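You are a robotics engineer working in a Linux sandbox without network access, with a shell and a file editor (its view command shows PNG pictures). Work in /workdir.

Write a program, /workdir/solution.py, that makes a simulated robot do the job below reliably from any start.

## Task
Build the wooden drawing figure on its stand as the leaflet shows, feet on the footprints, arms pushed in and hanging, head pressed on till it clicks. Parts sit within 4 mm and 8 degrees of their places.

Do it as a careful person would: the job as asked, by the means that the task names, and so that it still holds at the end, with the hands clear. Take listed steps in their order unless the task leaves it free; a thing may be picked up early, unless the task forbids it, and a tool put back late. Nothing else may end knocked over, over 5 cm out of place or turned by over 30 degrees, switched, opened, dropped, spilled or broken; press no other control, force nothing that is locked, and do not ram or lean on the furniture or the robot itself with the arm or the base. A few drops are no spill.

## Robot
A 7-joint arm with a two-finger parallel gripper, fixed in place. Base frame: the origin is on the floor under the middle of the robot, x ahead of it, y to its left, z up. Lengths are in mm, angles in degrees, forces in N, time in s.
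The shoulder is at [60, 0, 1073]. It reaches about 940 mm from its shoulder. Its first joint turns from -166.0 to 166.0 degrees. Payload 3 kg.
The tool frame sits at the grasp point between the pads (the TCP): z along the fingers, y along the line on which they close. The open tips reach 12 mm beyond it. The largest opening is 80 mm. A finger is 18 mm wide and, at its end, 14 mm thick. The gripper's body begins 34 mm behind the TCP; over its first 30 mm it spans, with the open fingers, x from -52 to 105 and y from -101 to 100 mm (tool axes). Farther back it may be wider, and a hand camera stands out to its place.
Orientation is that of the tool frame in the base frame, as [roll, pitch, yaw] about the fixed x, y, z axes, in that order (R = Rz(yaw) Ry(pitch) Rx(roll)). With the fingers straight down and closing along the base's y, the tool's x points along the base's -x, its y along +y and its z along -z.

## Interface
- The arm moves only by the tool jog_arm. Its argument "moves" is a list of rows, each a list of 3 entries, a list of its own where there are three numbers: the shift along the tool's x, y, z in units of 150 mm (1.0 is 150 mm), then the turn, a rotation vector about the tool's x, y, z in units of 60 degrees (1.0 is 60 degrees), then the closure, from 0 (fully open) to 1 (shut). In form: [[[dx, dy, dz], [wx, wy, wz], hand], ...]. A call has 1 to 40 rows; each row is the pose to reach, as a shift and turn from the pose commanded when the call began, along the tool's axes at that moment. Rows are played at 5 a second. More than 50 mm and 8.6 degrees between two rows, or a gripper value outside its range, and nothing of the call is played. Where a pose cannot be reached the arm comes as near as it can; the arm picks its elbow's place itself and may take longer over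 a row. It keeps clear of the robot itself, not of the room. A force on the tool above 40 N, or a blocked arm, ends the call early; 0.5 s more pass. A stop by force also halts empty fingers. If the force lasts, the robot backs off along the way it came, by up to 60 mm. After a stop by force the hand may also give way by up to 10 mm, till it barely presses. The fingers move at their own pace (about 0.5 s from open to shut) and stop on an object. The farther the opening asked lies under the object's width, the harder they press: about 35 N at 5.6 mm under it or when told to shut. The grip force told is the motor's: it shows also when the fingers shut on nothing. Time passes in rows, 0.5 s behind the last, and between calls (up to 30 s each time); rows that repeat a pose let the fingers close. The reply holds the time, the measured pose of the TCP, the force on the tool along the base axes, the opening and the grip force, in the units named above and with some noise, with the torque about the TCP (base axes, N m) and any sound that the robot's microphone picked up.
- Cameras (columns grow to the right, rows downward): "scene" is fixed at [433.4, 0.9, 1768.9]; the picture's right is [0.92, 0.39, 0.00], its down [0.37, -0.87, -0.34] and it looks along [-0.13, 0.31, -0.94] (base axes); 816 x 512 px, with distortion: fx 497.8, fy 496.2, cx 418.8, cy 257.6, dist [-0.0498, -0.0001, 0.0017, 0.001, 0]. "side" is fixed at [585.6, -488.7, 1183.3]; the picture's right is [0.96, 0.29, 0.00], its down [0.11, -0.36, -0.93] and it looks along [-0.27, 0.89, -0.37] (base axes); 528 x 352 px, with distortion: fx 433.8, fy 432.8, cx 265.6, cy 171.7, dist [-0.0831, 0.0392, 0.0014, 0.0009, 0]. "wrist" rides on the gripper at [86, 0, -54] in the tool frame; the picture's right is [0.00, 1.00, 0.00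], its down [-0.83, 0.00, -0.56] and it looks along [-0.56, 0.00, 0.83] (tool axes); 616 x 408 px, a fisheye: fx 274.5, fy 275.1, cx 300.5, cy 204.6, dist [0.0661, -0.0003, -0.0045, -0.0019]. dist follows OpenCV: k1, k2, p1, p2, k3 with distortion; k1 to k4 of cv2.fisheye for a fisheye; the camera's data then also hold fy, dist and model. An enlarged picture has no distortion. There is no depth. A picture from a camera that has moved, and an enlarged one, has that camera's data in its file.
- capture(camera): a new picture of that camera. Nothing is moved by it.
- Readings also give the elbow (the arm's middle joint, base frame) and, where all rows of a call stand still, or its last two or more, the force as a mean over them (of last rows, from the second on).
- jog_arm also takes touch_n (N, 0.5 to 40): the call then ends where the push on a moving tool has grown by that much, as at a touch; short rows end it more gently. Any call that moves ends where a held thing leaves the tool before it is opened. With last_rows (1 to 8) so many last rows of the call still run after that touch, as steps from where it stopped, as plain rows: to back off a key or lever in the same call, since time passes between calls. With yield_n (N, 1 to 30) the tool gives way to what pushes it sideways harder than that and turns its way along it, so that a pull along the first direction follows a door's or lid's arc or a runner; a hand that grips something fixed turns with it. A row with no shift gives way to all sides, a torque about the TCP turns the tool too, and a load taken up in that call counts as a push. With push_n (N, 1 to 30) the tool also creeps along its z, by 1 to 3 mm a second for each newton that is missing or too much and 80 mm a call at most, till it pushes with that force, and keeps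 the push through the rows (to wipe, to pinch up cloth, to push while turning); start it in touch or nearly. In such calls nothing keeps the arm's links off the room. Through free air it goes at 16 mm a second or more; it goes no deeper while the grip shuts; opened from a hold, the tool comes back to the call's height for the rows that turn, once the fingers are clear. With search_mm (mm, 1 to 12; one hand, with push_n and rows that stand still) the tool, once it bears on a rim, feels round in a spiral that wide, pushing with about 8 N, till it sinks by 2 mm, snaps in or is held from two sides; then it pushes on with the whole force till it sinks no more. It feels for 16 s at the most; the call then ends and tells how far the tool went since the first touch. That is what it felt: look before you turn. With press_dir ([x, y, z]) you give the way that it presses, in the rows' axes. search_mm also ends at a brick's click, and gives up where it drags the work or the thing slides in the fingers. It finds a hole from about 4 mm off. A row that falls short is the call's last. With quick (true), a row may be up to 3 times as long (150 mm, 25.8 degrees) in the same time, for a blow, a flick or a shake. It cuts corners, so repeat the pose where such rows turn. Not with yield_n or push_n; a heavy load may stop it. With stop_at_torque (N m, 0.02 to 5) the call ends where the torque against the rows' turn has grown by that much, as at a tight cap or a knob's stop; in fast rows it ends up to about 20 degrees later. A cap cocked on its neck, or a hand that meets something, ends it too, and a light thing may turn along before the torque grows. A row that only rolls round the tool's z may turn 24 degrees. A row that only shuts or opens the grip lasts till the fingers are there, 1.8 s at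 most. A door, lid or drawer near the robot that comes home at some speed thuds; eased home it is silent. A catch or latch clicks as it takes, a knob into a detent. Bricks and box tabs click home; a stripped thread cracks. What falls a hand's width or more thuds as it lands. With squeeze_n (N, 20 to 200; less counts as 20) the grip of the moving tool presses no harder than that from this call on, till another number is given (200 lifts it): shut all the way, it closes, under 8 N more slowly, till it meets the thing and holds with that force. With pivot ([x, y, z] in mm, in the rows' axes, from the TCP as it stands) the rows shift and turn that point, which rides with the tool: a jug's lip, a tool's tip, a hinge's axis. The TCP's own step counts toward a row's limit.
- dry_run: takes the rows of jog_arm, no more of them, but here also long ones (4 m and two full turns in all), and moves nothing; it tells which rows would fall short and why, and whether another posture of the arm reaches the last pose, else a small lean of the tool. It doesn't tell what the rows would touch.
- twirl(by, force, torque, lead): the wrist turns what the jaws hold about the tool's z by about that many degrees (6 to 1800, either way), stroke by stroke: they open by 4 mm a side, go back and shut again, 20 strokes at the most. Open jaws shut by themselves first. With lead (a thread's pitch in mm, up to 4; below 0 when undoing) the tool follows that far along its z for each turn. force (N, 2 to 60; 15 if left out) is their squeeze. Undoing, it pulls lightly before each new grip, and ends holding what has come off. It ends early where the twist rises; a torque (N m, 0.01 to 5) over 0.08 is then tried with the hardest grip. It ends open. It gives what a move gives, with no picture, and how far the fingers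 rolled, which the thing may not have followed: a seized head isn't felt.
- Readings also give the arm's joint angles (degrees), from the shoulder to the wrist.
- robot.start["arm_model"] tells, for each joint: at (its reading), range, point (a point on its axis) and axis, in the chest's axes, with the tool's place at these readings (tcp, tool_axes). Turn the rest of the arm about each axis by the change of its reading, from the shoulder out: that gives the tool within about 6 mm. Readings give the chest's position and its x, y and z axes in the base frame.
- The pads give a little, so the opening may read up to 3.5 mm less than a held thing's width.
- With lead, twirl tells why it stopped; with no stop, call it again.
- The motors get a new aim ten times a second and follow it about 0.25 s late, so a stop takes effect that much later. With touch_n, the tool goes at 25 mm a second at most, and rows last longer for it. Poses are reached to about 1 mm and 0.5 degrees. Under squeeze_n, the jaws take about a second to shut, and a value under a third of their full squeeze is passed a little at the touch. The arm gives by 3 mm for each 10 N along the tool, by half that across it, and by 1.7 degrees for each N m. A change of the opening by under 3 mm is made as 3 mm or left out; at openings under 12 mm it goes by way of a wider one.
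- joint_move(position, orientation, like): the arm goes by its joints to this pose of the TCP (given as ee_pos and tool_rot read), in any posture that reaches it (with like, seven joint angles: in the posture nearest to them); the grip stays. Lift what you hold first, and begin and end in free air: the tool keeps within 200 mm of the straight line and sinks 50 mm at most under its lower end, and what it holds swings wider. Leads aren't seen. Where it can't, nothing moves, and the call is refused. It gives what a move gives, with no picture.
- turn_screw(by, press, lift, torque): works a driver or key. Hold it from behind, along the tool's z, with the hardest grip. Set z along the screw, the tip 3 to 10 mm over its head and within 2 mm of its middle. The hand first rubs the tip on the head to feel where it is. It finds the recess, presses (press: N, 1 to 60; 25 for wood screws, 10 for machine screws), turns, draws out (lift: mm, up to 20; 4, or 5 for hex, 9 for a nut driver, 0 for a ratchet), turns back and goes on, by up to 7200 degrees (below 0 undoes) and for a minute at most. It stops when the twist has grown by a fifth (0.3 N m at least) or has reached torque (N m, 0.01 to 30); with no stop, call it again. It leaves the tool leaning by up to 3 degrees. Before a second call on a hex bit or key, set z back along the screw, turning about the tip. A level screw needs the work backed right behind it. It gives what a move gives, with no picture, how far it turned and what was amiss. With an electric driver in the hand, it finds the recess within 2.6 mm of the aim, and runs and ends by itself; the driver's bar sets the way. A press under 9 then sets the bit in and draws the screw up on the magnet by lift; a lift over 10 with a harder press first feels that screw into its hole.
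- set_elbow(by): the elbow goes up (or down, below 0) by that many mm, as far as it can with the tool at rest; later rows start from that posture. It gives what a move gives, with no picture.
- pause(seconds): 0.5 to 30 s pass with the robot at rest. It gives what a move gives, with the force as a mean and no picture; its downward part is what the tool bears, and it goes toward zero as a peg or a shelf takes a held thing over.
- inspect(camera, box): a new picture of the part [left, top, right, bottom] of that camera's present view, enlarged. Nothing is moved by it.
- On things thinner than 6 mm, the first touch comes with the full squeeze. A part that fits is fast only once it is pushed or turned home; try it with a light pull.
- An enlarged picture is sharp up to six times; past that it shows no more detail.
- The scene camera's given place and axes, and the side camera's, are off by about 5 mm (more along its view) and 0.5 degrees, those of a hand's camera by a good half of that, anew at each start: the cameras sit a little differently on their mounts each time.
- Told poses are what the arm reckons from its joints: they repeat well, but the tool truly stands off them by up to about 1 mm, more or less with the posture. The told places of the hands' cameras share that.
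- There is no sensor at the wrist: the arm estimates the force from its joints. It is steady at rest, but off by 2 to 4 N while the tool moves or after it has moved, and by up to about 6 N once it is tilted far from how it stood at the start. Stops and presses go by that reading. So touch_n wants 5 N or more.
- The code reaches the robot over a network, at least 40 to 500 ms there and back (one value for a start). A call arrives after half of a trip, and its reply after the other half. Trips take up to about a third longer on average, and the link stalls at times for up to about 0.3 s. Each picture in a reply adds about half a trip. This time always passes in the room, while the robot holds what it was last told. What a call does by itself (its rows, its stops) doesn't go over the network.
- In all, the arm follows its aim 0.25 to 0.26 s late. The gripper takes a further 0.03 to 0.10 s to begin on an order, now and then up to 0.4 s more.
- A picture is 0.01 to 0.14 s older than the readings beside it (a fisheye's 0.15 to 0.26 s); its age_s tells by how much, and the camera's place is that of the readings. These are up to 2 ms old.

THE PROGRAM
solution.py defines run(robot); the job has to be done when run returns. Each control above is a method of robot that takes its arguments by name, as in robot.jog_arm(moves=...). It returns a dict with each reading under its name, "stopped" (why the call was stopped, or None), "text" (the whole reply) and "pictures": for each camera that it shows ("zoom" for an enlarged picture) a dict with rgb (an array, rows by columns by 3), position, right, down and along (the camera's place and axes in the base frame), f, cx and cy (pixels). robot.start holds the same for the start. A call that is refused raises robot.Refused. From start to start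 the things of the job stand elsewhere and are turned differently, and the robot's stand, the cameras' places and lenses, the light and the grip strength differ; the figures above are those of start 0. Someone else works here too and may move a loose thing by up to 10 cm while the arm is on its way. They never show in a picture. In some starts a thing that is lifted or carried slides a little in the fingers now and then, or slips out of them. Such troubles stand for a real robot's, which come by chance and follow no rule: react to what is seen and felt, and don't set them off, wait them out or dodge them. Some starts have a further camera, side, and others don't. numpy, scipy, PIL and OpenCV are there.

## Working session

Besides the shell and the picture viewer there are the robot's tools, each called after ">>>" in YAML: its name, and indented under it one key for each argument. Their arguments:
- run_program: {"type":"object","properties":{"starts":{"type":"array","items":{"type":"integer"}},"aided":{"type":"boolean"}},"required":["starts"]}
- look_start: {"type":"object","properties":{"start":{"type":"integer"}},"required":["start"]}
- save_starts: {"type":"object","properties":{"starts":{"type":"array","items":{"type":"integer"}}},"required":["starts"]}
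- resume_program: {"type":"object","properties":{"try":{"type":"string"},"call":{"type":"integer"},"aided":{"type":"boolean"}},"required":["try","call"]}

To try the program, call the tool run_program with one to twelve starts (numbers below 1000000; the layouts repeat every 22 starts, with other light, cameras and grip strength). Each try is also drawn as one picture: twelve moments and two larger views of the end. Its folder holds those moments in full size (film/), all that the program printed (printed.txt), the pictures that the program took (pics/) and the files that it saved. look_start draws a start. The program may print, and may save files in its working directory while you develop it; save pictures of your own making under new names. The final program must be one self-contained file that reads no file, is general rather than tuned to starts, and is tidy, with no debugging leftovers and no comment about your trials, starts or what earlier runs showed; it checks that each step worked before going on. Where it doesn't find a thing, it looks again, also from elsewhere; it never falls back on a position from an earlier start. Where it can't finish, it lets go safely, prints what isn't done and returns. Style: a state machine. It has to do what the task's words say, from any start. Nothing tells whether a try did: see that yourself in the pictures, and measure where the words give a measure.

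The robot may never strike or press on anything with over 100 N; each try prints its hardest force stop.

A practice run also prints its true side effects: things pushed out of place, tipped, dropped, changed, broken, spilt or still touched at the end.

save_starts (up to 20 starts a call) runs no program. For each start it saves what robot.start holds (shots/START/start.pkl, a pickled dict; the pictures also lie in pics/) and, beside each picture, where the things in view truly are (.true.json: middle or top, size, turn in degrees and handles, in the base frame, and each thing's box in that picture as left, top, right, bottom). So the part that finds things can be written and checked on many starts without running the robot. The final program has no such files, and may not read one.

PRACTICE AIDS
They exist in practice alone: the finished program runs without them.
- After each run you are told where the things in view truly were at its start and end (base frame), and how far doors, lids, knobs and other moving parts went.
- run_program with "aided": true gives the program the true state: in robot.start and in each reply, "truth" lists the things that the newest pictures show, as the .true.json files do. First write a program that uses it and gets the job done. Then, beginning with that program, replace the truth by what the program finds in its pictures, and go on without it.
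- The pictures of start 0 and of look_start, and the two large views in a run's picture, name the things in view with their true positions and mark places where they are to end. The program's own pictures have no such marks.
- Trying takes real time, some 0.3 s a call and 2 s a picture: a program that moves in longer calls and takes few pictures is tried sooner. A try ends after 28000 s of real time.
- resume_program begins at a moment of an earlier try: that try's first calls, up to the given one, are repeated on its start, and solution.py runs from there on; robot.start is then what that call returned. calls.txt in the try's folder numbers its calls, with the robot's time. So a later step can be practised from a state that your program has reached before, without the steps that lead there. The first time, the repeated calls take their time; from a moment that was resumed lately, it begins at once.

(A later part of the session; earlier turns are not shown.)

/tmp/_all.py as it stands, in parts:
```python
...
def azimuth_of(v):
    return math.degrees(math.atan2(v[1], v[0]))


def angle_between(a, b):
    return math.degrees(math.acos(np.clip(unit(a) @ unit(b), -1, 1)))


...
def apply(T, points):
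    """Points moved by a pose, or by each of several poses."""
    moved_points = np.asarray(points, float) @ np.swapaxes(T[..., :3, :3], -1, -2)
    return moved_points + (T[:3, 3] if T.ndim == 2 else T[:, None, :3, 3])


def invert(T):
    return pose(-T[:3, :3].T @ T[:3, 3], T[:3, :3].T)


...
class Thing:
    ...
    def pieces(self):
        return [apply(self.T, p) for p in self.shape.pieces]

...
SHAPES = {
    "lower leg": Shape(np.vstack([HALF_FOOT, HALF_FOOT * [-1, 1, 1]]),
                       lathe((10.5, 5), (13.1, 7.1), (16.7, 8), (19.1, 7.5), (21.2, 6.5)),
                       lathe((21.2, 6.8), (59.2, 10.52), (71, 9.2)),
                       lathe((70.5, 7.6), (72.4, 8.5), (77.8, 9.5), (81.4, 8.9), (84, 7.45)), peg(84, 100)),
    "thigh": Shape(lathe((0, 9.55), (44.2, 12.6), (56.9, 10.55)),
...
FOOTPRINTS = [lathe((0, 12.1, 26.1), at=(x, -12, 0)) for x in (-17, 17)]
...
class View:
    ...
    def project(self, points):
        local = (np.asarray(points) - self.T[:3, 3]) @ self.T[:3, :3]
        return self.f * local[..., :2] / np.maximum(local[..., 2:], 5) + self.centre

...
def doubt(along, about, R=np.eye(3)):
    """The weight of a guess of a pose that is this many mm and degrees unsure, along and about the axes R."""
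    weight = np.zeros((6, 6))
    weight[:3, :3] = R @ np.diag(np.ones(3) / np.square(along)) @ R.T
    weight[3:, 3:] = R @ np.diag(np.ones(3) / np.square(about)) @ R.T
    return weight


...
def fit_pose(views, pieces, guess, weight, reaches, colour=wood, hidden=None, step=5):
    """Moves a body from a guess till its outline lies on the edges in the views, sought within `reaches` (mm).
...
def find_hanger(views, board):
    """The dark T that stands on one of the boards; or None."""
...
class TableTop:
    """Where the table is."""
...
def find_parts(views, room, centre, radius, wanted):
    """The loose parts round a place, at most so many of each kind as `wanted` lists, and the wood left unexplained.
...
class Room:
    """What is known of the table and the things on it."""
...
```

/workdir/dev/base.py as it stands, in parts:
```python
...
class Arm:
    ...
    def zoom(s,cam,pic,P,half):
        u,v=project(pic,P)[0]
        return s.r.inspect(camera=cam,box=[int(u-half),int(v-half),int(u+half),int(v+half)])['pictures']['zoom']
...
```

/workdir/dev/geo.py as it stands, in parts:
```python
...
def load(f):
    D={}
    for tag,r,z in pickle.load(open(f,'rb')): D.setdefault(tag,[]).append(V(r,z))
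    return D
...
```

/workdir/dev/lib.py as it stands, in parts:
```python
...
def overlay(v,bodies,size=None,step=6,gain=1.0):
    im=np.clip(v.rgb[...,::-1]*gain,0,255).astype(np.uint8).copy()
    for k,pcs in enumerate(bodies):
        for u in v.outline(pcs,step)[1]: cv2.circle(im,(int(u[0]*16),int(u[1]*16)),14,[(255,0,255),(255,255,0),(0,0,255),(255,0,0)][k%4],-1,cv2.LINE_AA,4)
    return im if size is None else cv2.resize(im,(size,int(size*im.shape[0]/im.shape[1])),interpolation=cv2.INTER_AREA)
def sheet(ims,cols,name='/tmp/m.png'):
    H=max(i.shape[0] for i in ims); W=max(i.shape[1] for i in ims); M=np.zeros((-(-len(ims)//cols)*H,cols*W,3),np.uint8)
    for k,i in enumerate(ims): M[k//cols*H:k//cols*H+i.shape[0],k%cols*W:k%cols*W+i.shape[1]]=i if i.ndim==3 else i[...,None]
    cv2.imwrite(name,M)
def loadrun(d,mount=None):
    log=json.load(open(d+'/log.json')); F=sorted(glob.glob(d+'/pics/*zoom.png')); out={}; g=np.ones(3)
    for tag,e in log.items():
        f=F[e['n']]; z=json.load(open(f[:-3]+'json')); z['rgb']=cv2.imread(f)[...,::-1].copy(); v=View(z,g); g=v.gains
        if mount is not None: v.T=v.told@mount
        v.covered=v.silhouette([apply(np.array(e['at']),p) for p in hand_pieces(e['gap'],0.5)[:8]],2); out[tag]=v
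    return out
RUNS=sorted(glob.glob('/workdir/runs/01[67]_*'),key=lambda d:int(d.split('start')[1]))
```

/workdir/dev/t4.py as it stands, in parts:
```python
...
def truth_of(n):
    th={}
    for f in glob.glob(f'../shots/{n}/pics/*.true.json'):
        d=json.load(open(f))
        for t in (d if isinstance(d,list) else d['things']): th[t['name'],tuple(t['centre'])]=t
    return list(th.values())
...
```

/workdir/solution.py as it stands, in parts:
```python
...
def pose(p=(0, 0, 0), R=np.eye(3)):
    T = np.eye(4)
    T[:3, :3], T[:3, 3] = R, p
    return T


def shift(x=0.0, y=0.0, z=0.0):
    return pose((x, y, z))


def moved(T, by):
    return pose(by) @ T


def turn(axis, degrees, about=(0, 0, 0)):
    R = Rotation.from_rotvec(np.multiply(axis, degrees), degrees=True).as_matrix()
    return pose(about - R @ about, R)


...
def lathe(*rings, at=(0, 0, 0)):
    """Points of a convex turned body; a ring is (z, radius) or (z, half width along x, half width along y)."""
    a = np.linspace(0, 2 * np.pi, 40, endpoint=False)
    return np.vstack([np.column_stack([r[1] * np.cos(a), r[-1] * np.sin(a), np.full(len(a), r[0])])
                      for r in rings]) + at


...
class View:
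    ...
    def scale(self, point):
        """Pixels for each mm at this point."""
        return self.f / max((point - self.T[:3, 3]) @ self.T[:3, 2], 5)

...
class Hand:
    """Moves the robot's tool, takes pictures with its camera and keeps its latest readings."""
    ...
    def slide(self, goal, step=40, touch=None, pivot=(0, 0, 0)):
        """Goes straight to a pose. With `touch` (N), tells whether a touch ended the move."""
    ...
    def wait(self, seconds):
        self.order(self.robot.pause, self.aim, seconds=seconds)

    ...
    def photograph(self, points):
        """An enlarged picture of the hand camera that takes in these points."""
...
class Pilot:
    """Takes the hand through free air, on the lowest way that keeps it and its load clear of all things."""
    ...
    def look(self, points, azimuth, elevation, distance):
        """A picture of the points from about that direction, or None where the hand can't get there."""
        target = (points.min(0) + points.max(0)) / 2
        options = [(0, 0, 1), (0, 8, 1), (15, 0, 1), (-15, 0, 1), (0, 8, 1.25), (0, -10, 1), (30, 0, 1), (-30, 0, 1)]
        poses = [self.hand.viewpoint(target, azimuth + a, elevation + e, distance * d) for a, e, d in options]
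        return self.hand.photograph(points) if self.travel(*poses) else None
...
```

```bash
cd /workdir/dev && cat > t6.py <<'E'
from t4 import *
R=pickle.load(open('/tmp/rooms.pkl','rb'))
KIT=["lower leg"]*2+["thigh"]*2+["hip block","waist ball","chest block","head"]+["arm"]*2
def setup(d):
    n=int(d.split('start')[1]); r=R[n]; V=loadrun(d,r['mount']); room=Room(); room.table_height=r['h']
    room.stand=Thing('stand',r['stand']); room.leaflet=Thing('leaflet',r['leaflet']); room.boards=[Thing('board',b) for b in r['boards']]
    over=[V[k] for k in V if k.startswith('over')]
    room.table=TableTop(over,room.table_height,room.stand.T[:3,3],room.boards+[room.stand])
    return n,V,room
if __name__=='__main__':
  sel=[int(a) for a in sys.argv[1:]]; ims=[]
  for d in RUNS:
    if sel and int(d.split('start')[1]) not in sel: continue
    n,V,room=setup(d); tr=[t for t in truth_of(n) if t['name'].startswith('wooden')]
    room.boards.sort(key=lambda b:apply(invert(room.leaflet.T),b.T[:3,3])[0])
    print('== start',n)
    for z in (1,0):
        views=[V[k] for k in V if k.startswith('zone%d'%z)]; b=room.boards[z]; t=time.time()
        h=find_hanger(views,b); t1=time.time()-t
        if h: room.hanger=h
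        parts,left=find_parts(views,room,b.T[:3,3],290,KIT); t2=time.time()-t
        print(' zone',z,'hanger',None if h is None else (h.T[:3,3].round(0),round(azimuth_of(h.T[:3,0]))),'left',len(left),'t %.1f %.1f'%(t1,t2))
        for p in parts:
            c=[t for t in tr if t['name']=='wooden '+p.kind]; t=min(c,key=lambda t:np.linalg.norm(p.middle-t['centre'])); e=p.middle-t['centre']
            print('    %-12s q %.2f err'%(p.kind,p.quality),e.round(1),'tilt %.0f/%d'%(angle_between(p.T[:3,2],Z),t['tilt']),'BAD' if np.linalg.norm(e)>6 else '')
            if np.linalg.norm(e)<6: tr.remove(t)
        v=views[2]; im=overlay(v,[p.pieces for p in parts]+([h.pieces] if h else []))
        for u in v.project(left): cv2.circle(im,(int(u[0]),int(u[1])),1,(0,255,0),-1)
        ims.append(cv2.resize(im,(500,500),interpolation=cv2.INTER_AREA))
    print('  MISSED',[(t['name'],t['centre'],t['tilt']) for t in tr])
  sheet(ims,4)
E
time python t6.py
```

```text
== start 1
 zone 1 hanger (array([675., 356., 749.]), 135) left 796 t 0.1 3.3
    chest block  q 1.92 err [-0.4  2.5  0.1] tilt 2/0 
    hip block    q 1.91 err [-0.6  1.7 -1.7] tilt 1/0 
    head         q 1.89 err [-1.3  2.4  2.1] tilt 73/77 
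    arm          q 1.78 err [-1.1  2.9  0.2] tilt 87/89 
    arm          q 1.76 err [-1.1  2.5  0.6] tilt 88/89 
 zone 0 hanger None left 0 t 0.1 2.2
    lower leg    q 1.87 err [-1.4  3.3 -0.5] tilt 0/0 
    thigh        q 1.86 err [-1.4  2.8 -0.3] tilt 1/0 
    thigh        q 1.85 err [-0.9  2.5 -0.3] tilt 0/0 
    lower leg    q 1.84 err [-1.2  2.7 -0.9] tilt 1/0 
    waist ball   q 1.84 err [-1.8  1.  -1.7] tilt 7/0 
  MISSED []
== start 4
 zone 1 hanger (array([ 700., -306.,  751.]), 90) left 114 t 0.1 3.2
    head         q 1.85 err [ 1.4 -2.8  1.2] tilt 74/77 
    chest block  q 1.83 err [-1.2 -4.3 -0.1] tilt 1/0 
    arm          q 1.74 err [-0.4 -0.1 -0.9] tilt 89/89 
    arm          q 1.72 err [-1.2 -3.3  0.6] tilt 91/89 
    waist ball   q 1.51 err [-167.1 -749.7   -1.8] tilt 2/0 BAD
 zone 0 hanger None left 0 t 0.1 2.9
    waist ball   q 1.90 err [ 0.7 -2.  -0.7] tilt 7/0 
    thigh        q 1.84 err [-0.8 -1.3  1.1] tilt 1/0 
    thigh        q 1.84 err [-1.8 -0.7  1.2] tilt 1/0 
    lower leg    q 1.81 err [-0.5  0.3  0.6] tilt 1/0 
    lower leg    q 1.60 err [0.8 1.3 1.9] tilt 88/89 
  MISSED [('wooden hip block', [550.0, -366.0, 784.0], 0)]
== start 7
 zone 1 hanger (array([553., 283., 750.]), 136) left 795 t 0.1 3.3
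    chest block  q 1.90 err [ 1.1 -0.8 -1.3] tilt 1/0 
    head         q 1.89 err [ 1.6 -0.3  1.7] tilt 75/77 
    hip block    q 1.88 err [ 0.3  0.7 -0.8] tilt 2/0 
    arm          q 1.74 err [2.7 0.3 0.9] tilt 86/85 
    arm          q 1.71 err [-0.6 -1.3 -0. ] tilt 87/89 
 zone 0 hanger None left 0 t 0.1 2.2
    lower leg    q 1.86 err [-0.6 -0.1 -0.7] tilt 1/0 
    lower leg    q 1.86 err [ 0.3  0.2 -1.1] tilt 0/0 
    waist ball   q 1.85 err [-1.6 -1.4 -1.7] tilt 9/0 
    thigh        q 1.83 err [ 0.3 -1.2 -0.4] tilt 1/0 
    thigh        q 1.83 err [-1.2 -1.6  0.7] tilt 0/0 
  MISSED []
== start 8
 zone 1 hanger (array([ 781., -163.,  750.]), 82) left 16 t 0.1 3.4
    chest block  q 1.88 err [ 0.4  0.1 -0.4] tilt 1/0 
    head         q 1.85 err [ 1.5  0.4 -0.6] tilt 77/77 
    hip block    q 1.85 err [ 0.7 -1.2 -1.3] tilt 1/0 
    arm          q 1.76 err [-0.3  2.   2.6] tilt 90/89 
    arm          q 1.74 err [2.7 0.5 0.5] tilt 89/89 
 zone 0 hanger None left 0 t 0.0 1.9
    lower leg    q 1.84 err [-0.3 -0.9  0.2] tilt 0/0 
    thigh        q 1.82 err [ 1.5 -0.4  0.7] tilt 1/0 
    thigh        q 1.82 err [1.1 1.1 0.6] tilt 1/0 
    waist ball   q 1.81 err [ 0.1  2.4 -0.7] tilt 8/0 
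    lower leg    q 1.78 err [ 1.8  3.  -0. ] tilt 0/0 
  MISSED []
== start 9
 zone 1 hanger (array([628., 325., 749.]), 140) left 432 t 0.1 3.4
    chest block  q 1.91 err [ 0.7  0.6 -0.5] tilt 1/0 
    hip block    q 1.90 err [ 0.9  1.1 -1.6] tilt 1/0 
    head         q 1.90 err [ 0.5  0.5 -0.5] tilt 78/77 
    arm          q 1.82 err [ 0.3  1.3 -0.1] tilt 89/89 
    arm          q 1.76 err [ 0.6  0.9 -1.9] tilt 88/90 
 zone 0 hanger None left 0 t 0.1 2.1
    lower leg    q 1.89 err [ 1.7  1.6 -1. ] tilt 0/0 
    lower leg    q 1.88 err [ 0.7  1.4 -1. ] tilt 0/0 
    thigh        q 1.87 err [0.8 1.4 0.5] tilt 0/0 
    thigh        q 1.87 err [1.1 1.3 0.1] tilt 0/0 
    waist ball   q 1.86 err [ 0.4  1.1 -0.4] tilt 27/31 
  MISSED []
== start 10
 zone 1 hanger (array([501., 329., 751.]), 101) left 531 t 0.1 3.2
    chest block  q 1.57 err [ 0.7  1.  -0.8] tilt 5/0 
    head         q 1.46 err [ 42.5 -48.4  -0.9] tilt 71/77 BAD
    arm          q 1.46 err [-1.  -0.5  3.8] tilt 89/87 
    waist ball   q 1.46 err [ 486.1 -516.2    1.9] tilt 23/0 BAD
    arm          q 1.38 err [12.6  4.5  2.7] tilt 88/89 BAD
 zone 0 hanger None left 851 t 0.1 1.8
    thigh        q 1.62 err [-8.3 -1.1 -2.1] tilt 0/0 BAD
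    lower leg    q 1.46 err [-4.7  4.8 -2.3] tilt 0/0 BAD
  MISSED [('wooden lower leg', [30.0, 622.0, 799.0], 0), ('wooden thigh', [23.0, 837.0, 791.0], 0), ('wooden lower leg', [178.0, 740.0, 799.0], 0), ('wooden thigh', [91.0, 677.0, 791.0], 0), ('wooden arm', [425.0, 239.0, 756.0], 89), ('wooden hip block', [584.0, 209.0, 784.0], 0), ('wooden waist ball', [47.0, 784.0, 758.0], 0), ('wooden head', [541.0, 267.0, 762.0], 77)]
== start 12
 zone 1 hanger (array([707., 257., 751.]), 134) left 582 t 0.1 3.2
    chest block  q 1.77 err [-2.2 -0.9 -2.6] tilt 1/0 
    waist ball   q 1.62 err [ 599.6 -420.     3.7] tilt 33/0 BAD
    arm          q 1.58 err [ 5.8 -0.9  7.7] tilt 90/89 BAD
    arm          q 1.56 err [-8.7  3.6  7. ] tilt 90/90 BAD
    head         q 1.45 err [-51.7  59.9   4. ] tilt 78/77 BAD
 zone 0 hanger None left 1314 t 0.1 2.4
    lower leg    q 1.82 err [-0.9 -0.5 -3.1] tilt 1/0 
    waist ball   q 1.45 err [-79.9 162.5  -1.1] tilt 98/0 BAD
  MISSED [('wooden thigh', [42.0, 711.0, 753.0], 98), ('wooden arm', [610.0, 249.0, 756.0], 89), ('wooden lower leg', [233.0, 629.0, 799.0], 0), ('wooden thigh', [326.0, 699.0, 791.0], 0), ('wooden arm', [809.0, 238.0, 752.0], 90), ('wooden hip block', [685.0, 171.0, 784.0], 0), ('wooden waist ball', [130.0, 536.0, 758.0], 0), ('wooden head', [736.0, 110.0, 762.0], 77)]
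== start 15
 zone 1 hanger (array([626., 328., 750.]), 129) left 721 t 0.1 2.1
    hip block    q 1.80 err [-0.1 -1.7 -0.9] tilt 0/0 
    chest block  q 1.60 err [-0.9 -1.5  1.2] tilt 1/0 
 zone 0 hanger None left 0 t 0.0 2.3
    waist ball   q 1.87 err [ 0.4 -0.7  0.2] tilt 18/28 
    thigh        q 1.85 err [-0.1 -0.9  1. ] tilt 0/0 
    lower leg    q 1.84 err [ 0.1 -0.6 -0.1] tilt 0/0 
    thigh        q 1.84 err [ 1.3 -0.8  2.5] tilt 93/87 
    lower leg    q 1.82 err [ 0.2 -0.8  0.7] tilt 1/0 
  MISSED [('wooden arm', [541.0, 286.0, 756.0], 89), ('wooden arm', [643.0, 160.0, 755.0], 95), ('wooden head', [578.0, 165.0, 762.0], 77)]
real	0m47.374s
user	0m46.959s
sys	0m0.516s
```

View /tmp/m.png

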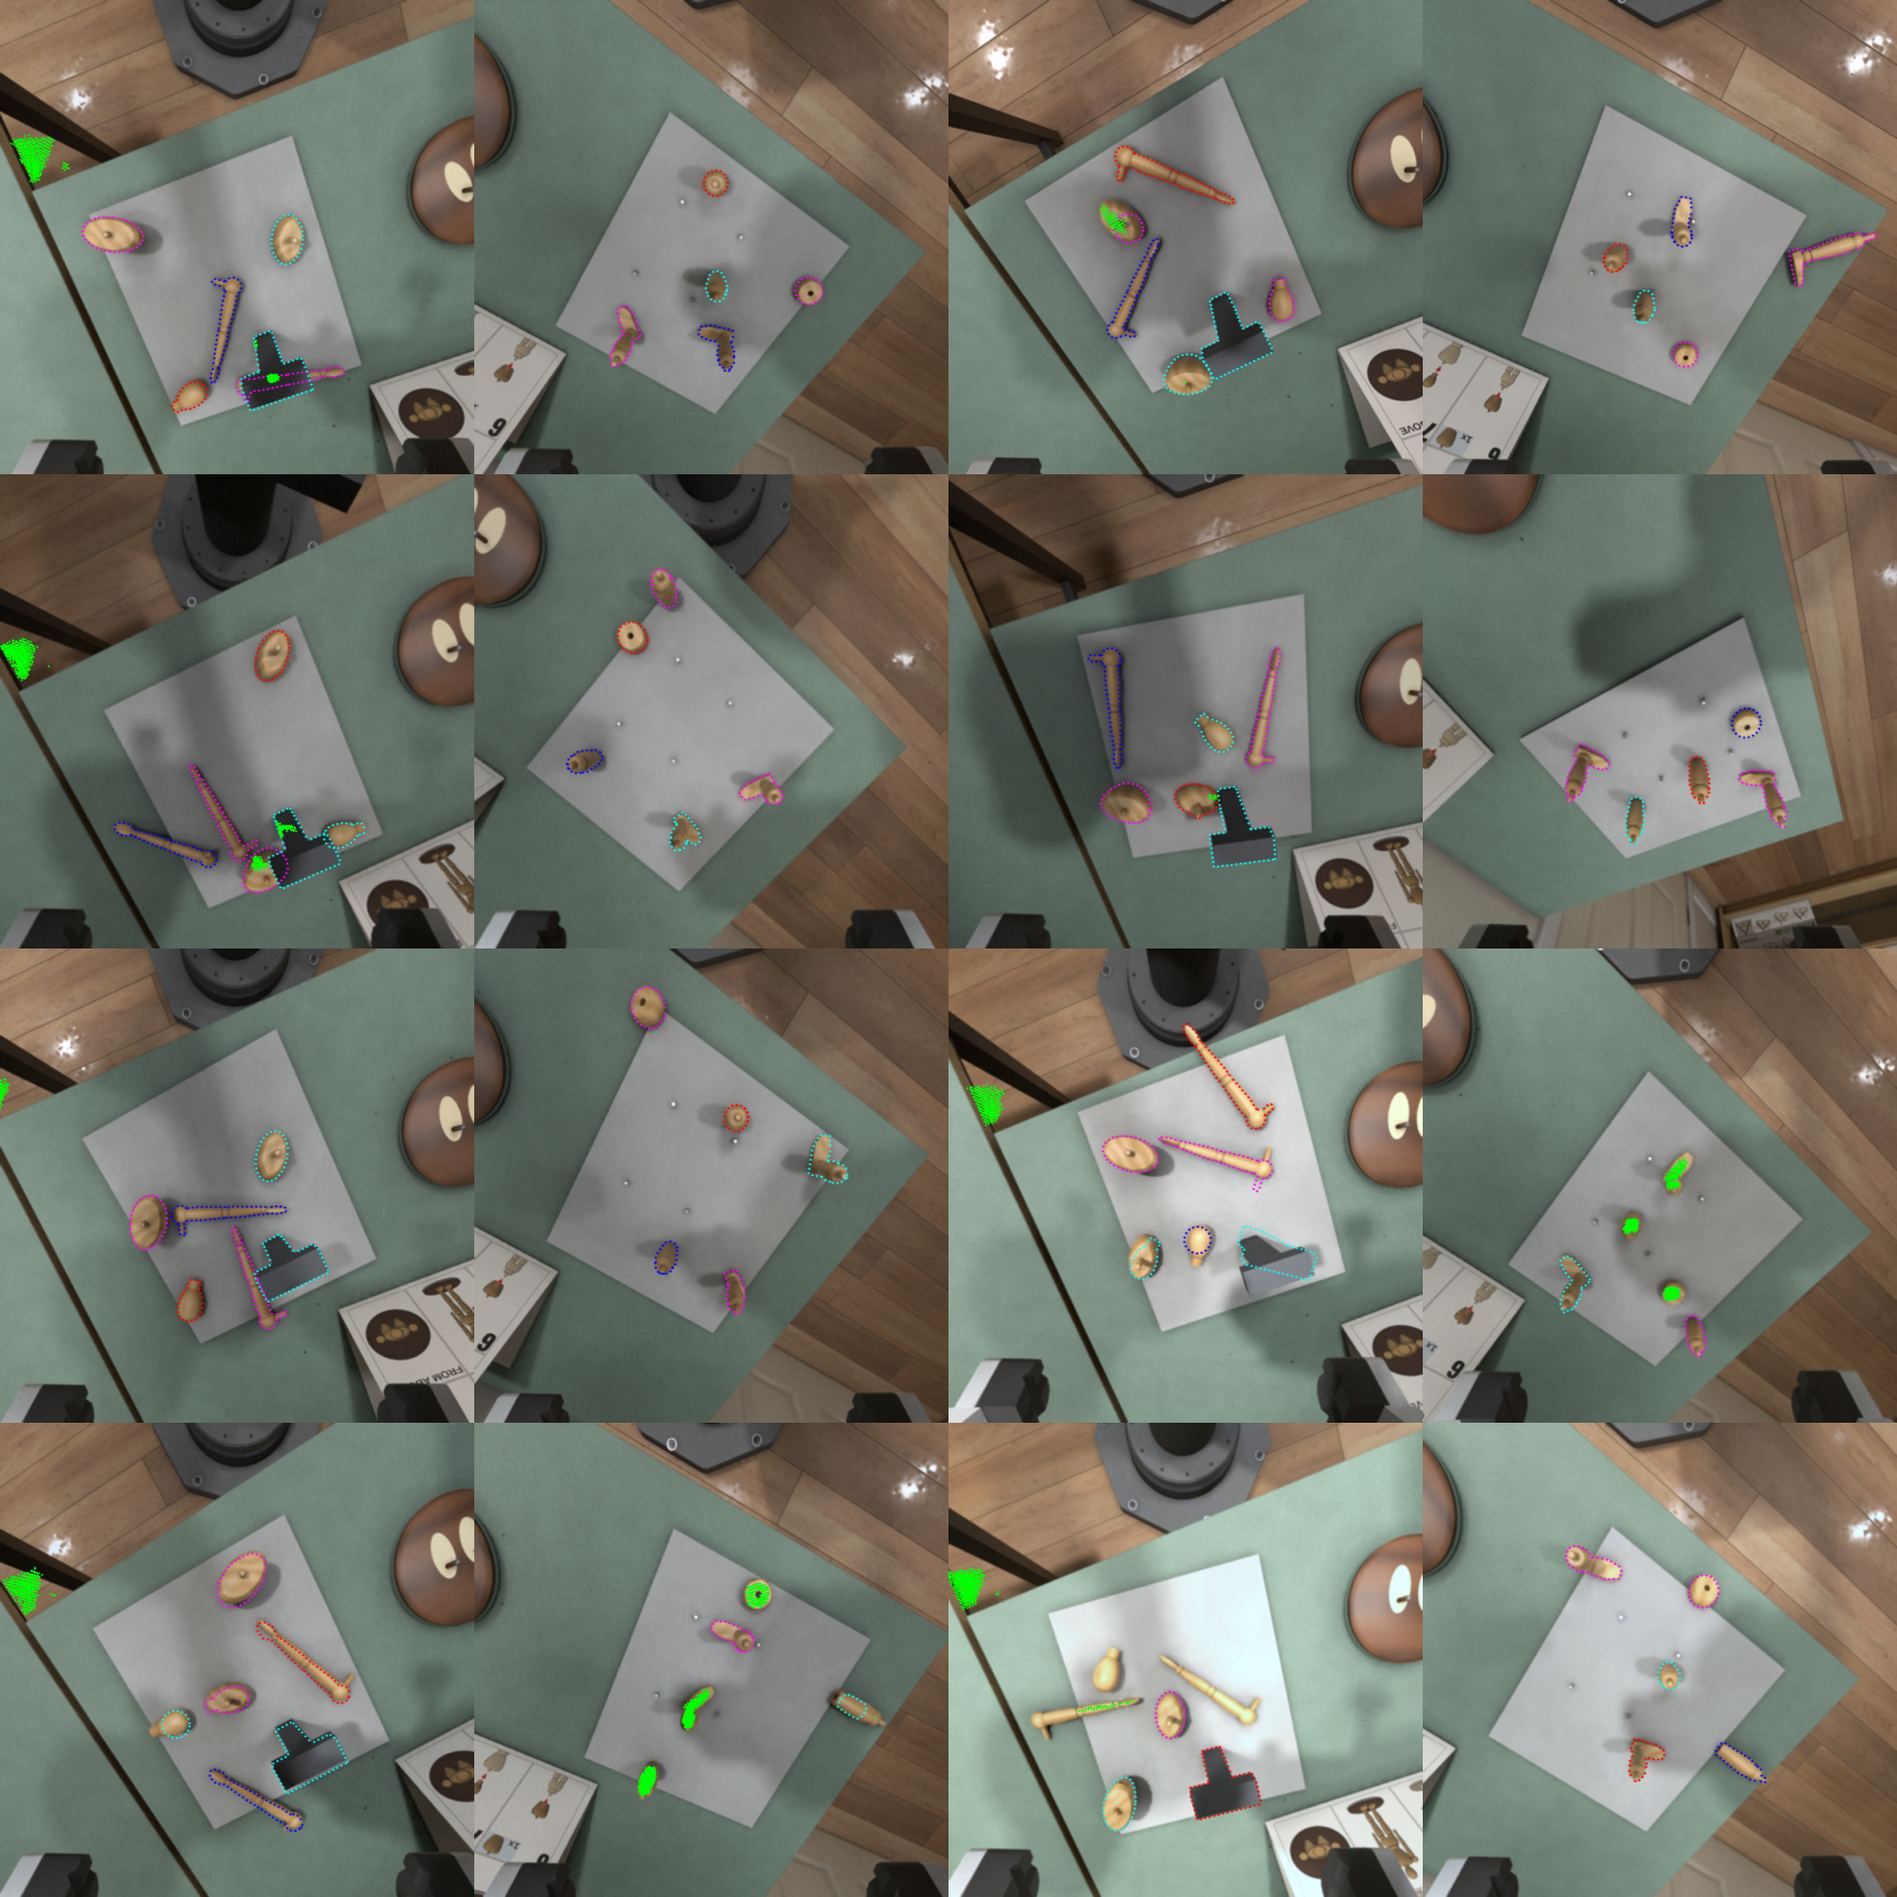

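```bash
cd /workdir && head -12 runs/017_start10/calls.txt | cut -c1-200; for s in 1 10 12 15; do python -c "
import json,glob
print($s,[json.load(open(f)).get('age_s') for f in sorted(glob.glob('runs/017_start$s/pics/*zoom.json'))][:8])"; grep -i inspect runs/017_start$s/calls.txt | head -2 | cut -c1-120; done; sed -n 1,8p runs/017_start1/calls.txt | cut -c1-100
cat > dev/e14.py <<'E'
def run(robot):
    hand=Hand(robot); room=Room(); pilot=Pilot(hand,room)
    th={t['name']:t for t in robot.start['truth']}
    S=np.array(th['figure stand']['centre'])+[0,0,2]; az=azimuth_of(-S)
    hand.slide(moved(hand.at,Z*(1150-hand.at[2,3])))
    room.leaflet=Thing('leaflet',pose(S+[0,0,-22])@turn(Z,-45 if S[1]>250 else -90)@shift(-40,165,0))
    for k,(da,el,d) in enumerate(((-100,60,210),(0,45,200),(0,85,300),(110,65,230))):
        P=S+lathe((0,75)); a=pilot.look(P,az+da,el,d); at=hand.at.copy(); b=hand.photograph(P); hand.wait(1); c=hand.photograph(P)
        g=[np.float32(v.rgb.mean(2)) for v in (a,b,c)]
        print(k,'px/mm %.1f'%a.scale(S),'shift a-c',np.round(cv2.phaseCorrelate(g[0],g[2])[0],1),'b-c',np.round(cv2.phaseCorrelate(g[1],g[2])[0],1),'told',(a.told-c.told)[:3,3].round(2),(b.told-c.told)[:3,3].round(2),'at',(at-hand.at)[:3,3].round(2))
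E
cat src/[a-y]_*.py dev/e14.py > solution.py
```

```text
1 1.2 s jog_arm
2 2.8 s joint_move
3 4.4 s joint_move
4 6.1 s joint_move
5 6.2 s inspect
6 8.6 s joint_move
7 8.7 s inspect
8 10.3 s joint_move
9 10.4 s inspect
10 12.9 s joint_move
11 14.6 s joint_move
12 16.2 s joint_move
1 [0.196, 0.204, 0.18, 0.189, 0.184, 0.182, 0.175, 0.18]
4 5.5 s inspect
6 8.2 s inspect
10 [0.175, 0.17, 0.18, 0.159, 0.153, 0.157, 0.182, 0.185]
5 6.2 s inspect
7 8.7 s inspect
12 [0.232, 0.254, 0.259, 0.243, 0.228, 0.243, 0.247, 0.235]
4 4.8 s inspect
6 6.6 s inspect
15 [0.204, 0.218, 0.206, 0.211, 0.201, 0.208, 0.205, 0.228]
4 5.1 s inspect
6 7.5 s inspect
1 1.3 s jog_arm
2 3.3 s joint_move
3 5.2 s joint_move
4 5.5 s inspect
5 8.0 s joint_move
6 8.2 s inspect
7 10.2 s joint_move
8 10.4 s inspect
```

>>> run_program:
  starts: [10,12]
  aided: true

```text
start 10: the program ran to its end; ended at 26 s after 27 calls; force stops 0; side effects: none; picture: runs/018_start10/film.png
truly, at the start (base frame, mm): figure stand middle [306.0, 438.0, 761.0], turned -63.0 degrees; wooden lower leg middle [30.0, 622.0, 799.0], turned -46.0 degrees; wooden thigh middle [23.0, 837.0, 791.0], turned 53.0 degrees; wooden arm middle [342.0, 215.0, 755.0], turned 154.0 degrees; wooden lower leg middle [178.0, 740.0, 799.0], turned 32.0 degrees; wooden thigh middle [91.0, 677.0, 791.0], turned -170.0 degrees; wooden arm middle [425.0, 239.0, 756.0], turned -172.0 degrees; wooden hip block middle [584.0, 209.0, 784.0], turned 14.0 degrees; wooden waist ball middle [47.0, 784.0, 758.0], turned 179.0 degrees; wooden chest block middle [474.0, 152.0, 786.0], turned -80.0 degrees; wooden head middle [541.0, 267.0, 762.0], turned -54.0 degrees
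truly, at the end (base frame, mm): figure stand middle [306.0, 438.0, 761.0], turned -63.0 degrees; wooden lower leg middle [30.0, 622.0, 799.0], turned -46.0 degrees; wooden thigh middle [23.0, 837.0, 791.0], turned 53.0 degrees; wooden arm middle [342.0, 215.0, 755.0], turned 154.0 degrees; wooden lower leg middle [178.0, 740.0, 799.0], turned 32.0 degrees; wooden thigh middle [91.0, 677.0, 791.0], turned -170.0 degrees; wooden arm middle [425.0, 239.0, 756.0], turned -172.0 degrees; wooden hip block middle [584.0, 209.0, 784.0], turned 14.0 degrees; wooden waist ball middle [47.0, 784.0, 758.0], turned 179.0 degrees; wooden chest block middle [474.0, 152.0, 786.0], turned -80.0 degrees; wooden head middle [541.0, 267.0, 762.0], turned -54.0 degrees; body parts board middle [475.0, 264.0, 820.0], turned -47.0 degrees; drawing figure leaflet middle [477.0, 710.0, 873.0], turned -43.0 degrees; leg parts board middle [69.0, 713.0, 749.0], turned -45.0 degrees
0 px/mm 3.4 shift a-c [-1.   0.5] b-c [0.5 0.9] told [ 0.8 -0.3  0. ] [ 0.4 -0.1  0.2] at [ 0.9  0.7 -0.5]
1 px/mm 3.3 shift a-c [ 0.7 -1. ] b-c [ 0.3 -1.1] told [0.  0.1 0. ] [0. 0. 0.] at [ 0.3 -0.1  0.2]
2 px/mm 3.5 shift a-c [1.  0.2] b-c [1.  0.2] told [-0.1  0.1  0.1] [0.  0.1 0. ] at [-0.2  0.   0. ]
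3 px/mm 3.4 shift a-c [1.6 1.8] b-c [0.  2.2] told [ 0.2 -0.1  0.1] [0. 0. 0.] at [ 0.5 -0.5  0.2]

start 12: the program ran to its end; ended at 26 s after 27 calls; force stops 0; side effects: none; picture: runs/018_start12/film.png
truly, at the start (base frame, mm): figure stand middle [463.0, 385.0, 761.0], turned -47.0 degrees; wooden lower leg middle [171.0, 565.0, 799.0], turned 52.0 degrees; wooden thigh middle [42.0, 711.0, 753.0], turned -101.0 degrees; wooden arm middle [610.0, 249.0, 756.0], turned 156.0 degrees; wooden lower leg middle [233.0, 629.0, 799.0], turned -70.0 degrees; wooden thigh middle [326.0, 699.0, 791.0], turned -108.0 degrees; wooden arm middle [809.0, 238.0, 752.0], turned -16.0 degrees; wooden hip block middle [685.0, 171.0, 784.0], turned -60.0 degrees; wooden waist ball middle [130.0, 536.0, 758.0], turned 139.0 degrees; wooden chest block middle [555.0, 153.0, 786.0], turned 148.0 degrees; wooden head middle [736.0, 110.0, 762.0], turned -121.0 degrees; leg parts board middle [211.0, 642.0, 749.0], turned -45.0 degrees
truly, at the end (base frame, mm): figure stand middle [463.0, 385.0, 761.0], turned -47.0 degrees; wooden lower leg middle [171.0, 565.0, 799.0], turned 52.0 degrees; wooden thigh middle [42.0, 711.0, 753.0], turned -101.0 degrees; wooden arm middle [610.0, 249.0, 756.0], turned 156.0 degrees; wooden lower leg middle [233.0, 629.0, 799.0], turned -70.0 degrees; wooden thigh middle [326.0, 699.0, 791.0], turned -108.0 degrees; wooden arm middle [809.0, 238.0, 752.0], turned -16.0 degrees; wooden hip block middle [685.0, 171.0, 784.0], turned -60.0 degrees; wooden waist ball middle [130.0, 536.0, 758.0], turned 139.0 degrees; wooden chest block middle [555.0, 153.0, 786.0], turned 148.0 degrees; wooden head middle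 [736.0, 110.0, 762.0], turned -121.0 degrees; drawing figure leaflet middle [628.0, 621.0, 873.0], turned -45.0 degrees; body parts board middle [666.0, 189.0, 820.0], turned -46.0 degrees; leg parts board middle [211.0, 642.0, 749.0], turned -45.0 degrees
0 px/mm 3.4 shift a-c [-1.  -0.3] b-c [-0.3  2. ] told [ 0.   0.1 -0.1] [ 0.1  0.  -0.1] at [-0.2 -0.2 -0.4]
1 px/mm 3.3 shift a-c [-1.   1.2] b-c [-0.8  1.6] told [-0.1  0.1 -0.1] [ 0.   0.  -0.1] at [-0.1  0.1 -0.2]
2 px/mm 3.5 shift a-c [2.2 1.2] b-c [1.7 0.3] told [-0.2  0.1  0.1] [-0.1  0.   0. ] at [-0.2  0.1 -0.1]
3 px/mm 3.4 shift a-c [0.5 1. ] b-c [0.1 0.4] told [0.1 0.1 0.1] [0.1 0.  0.1] at [-0.1  0.   0.1]
```

```bash
cd /workdir/dev && cat > t7.py <<'E'
from t6 import *
ims=[]
for n in (10,12,4,1):
    d=[d for d in RUNS if d.endswith('start%d'%n)][0]; V=loadrun(d); tr=[t for t in truth_of(n) if 'stand' in t['name']][0]
    T=pose(np.array(tr['centre'])+[0,0,1])@turn(Z,tr['yaw']); cal=[V[k] for k in V if k.startswith('cal')]
    print(n,'true',T[:3,3],tr['yaw'])
    for v in cal:
        f=fit_pose([v],FOOTPRINTS,T,doubt((9,9,.01),(.01,.01,2)),(12,8,4,2,1,.5),cream); 
        e=(f.T[:3,3]-T[:3,3])@v.T[:3,:3]
        print('   cam-frame offset',e.round(1),'yaw %.1f'%(azimuth_of(f.T[:3,0])-tr['yaw']),round(f.support,2),'dist %.0f'%np.linalg.norm(v.T[:3,3]-T[:3,3]),'f %.0f'%v.f,v.centre,v.size)
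    if n in(10,12):
      for v in cal:
        v.T=v.told@R[n]['mount']; u=v.project(T[:3,3]).astype(int); im=overlay(v,[[apply(R[n]['stand'],p) for p in FOOTPRINTS],[apply(R[n]['stand'],SHAPES['stand'].pieces[0])]]); ims.append(cv2.resize(im,(320,320),interpolation=cv2.INTER_AREA))
sheet(ims,6)
E
python t7.py
```

```text
10 true [306. 438. 762.] -63.0
   cam-frame offset [-0.8 -2.4 -1.9] yaw 0.2 0.42 dist 211 f 699 [309.4 474.1] [616 616]
   cam-frame offset [-1.5 -2.3 -0.7] yaw 0.4 0.46 dist 241 f 830 [302.4 458.4] [616 616]
   cam-frame offset [-1.7 -1.7 -2.3] yaw 0.4 0.42 dist 201 f 648 [306.2 480.2] [616 616]
   cam-frame offset [-4.3 -2.8 -0.7] yaw 0.5 0.48 dist 301 f 1051 [310.2 477.3] [616 616]
   cam-frame offset [-2.7 -3.1 -2.4] yaw 0.3 0.4 dist 181 f 585 [306.4 469.2] [616 616]
   cam-frame offset [-1.8 -4.  -2.6] yaw 0.3 0.43 dist 231 f 784 [309.6 471.8] [616 616]
12 true [463. 385. 762.] -47.0
   cam-frame offset [ 1.5 -1.7 -1.3] yaw 0.6 0.44 dist 211 f 708 [309.4 472.6] [616 616]
   cam-frame offset [ 2.5 -1.8 -0.6] yaw 0.1 0.46 dist 241 f 831 [306.  458.3] [616 616]
   cam-frame offset [ 2.6 -1.5 -2.1] yaw 0.1 0.53 dist 200 f 648 [309.4 480.2] [616 616]
   cam-frame offset [ 2.1 -1.3 -0.3] yaw 0.3 0.48 dist 301 f 1051 [310.2 477.3] [616 616]
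   cam-frame offset [ 2.6 -1.1 -0.9] yaw 0.0 0.44 dist 181 f 585 [309.2 469.2] [616 616]
   cam-frame offset [1.8 0.3 0.2] yaw 0.3 0.45 dist 231 f 783 [309.6 475.1] [616 616]
4 true [646. -39. 762.] -87.0
   cam-frame offset [0.5 4.2 3.3] yaw -0.4 0.43 dist 210 f 700 [312.7 471.4] [616 616]
   cam-frame offset [1.2 2.8 0.9] yaw -0.3 0.45 dist 240 f 830 [306.  461.8] [616 616]
   cam-frame offset [2.1 1.6 2.2] yaw -0.4 0.42 dist 200 f 648 [309.4 480.2] [616 616]
   cam-frame offset [1.6 0.6 0.1] yaw -0.4 0.46 dist 301 f 1051 [310.2 477.3] [616 616]
   cam-frame offset [3.6 1.3 1. ] yaw -0.5 0.4 dist 181 f 585 [306.4 469.2] [616 616]
   cam-frame offset [4.3 2.9 1.9] yaw -0.5 0.44 dist 231 f 784 [309.6 471.8] [616 616]
1 true [395. 489. 762.] -28.0
   cam-frame offset [ 1.6 -0.8 -0.6] yaw 0.8 0.44 dist 211 f 698 [306.3 477.3] [616 616]
   cam-frame offset [ 3.8 -0.5 -0.2] yaw 0.6 0.5 dist 241 f 842 [306.2 456.6] [616 616]
   cam-frame offset [4.2 0.7 0.9] yaw 0.5 0.46 dist 200 f 648 [306.2 477.4] [616 616]
   cam-frame offset [4.1 0.7 0.2] yaw 0.7 0.51 dist 301 f 1051 [314.4 477.5] [616 616]
   cam-frame offset [4.  1.8 1.4] yaw 0.6 0.43 dist 180 f 585 [309.2 469.2] [616 616]
   cam-frame offset [1.6 2.5 1.6] yaw 0.7 0.5 dist 230 f 783 [306.1 475.1] [616 616]
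```

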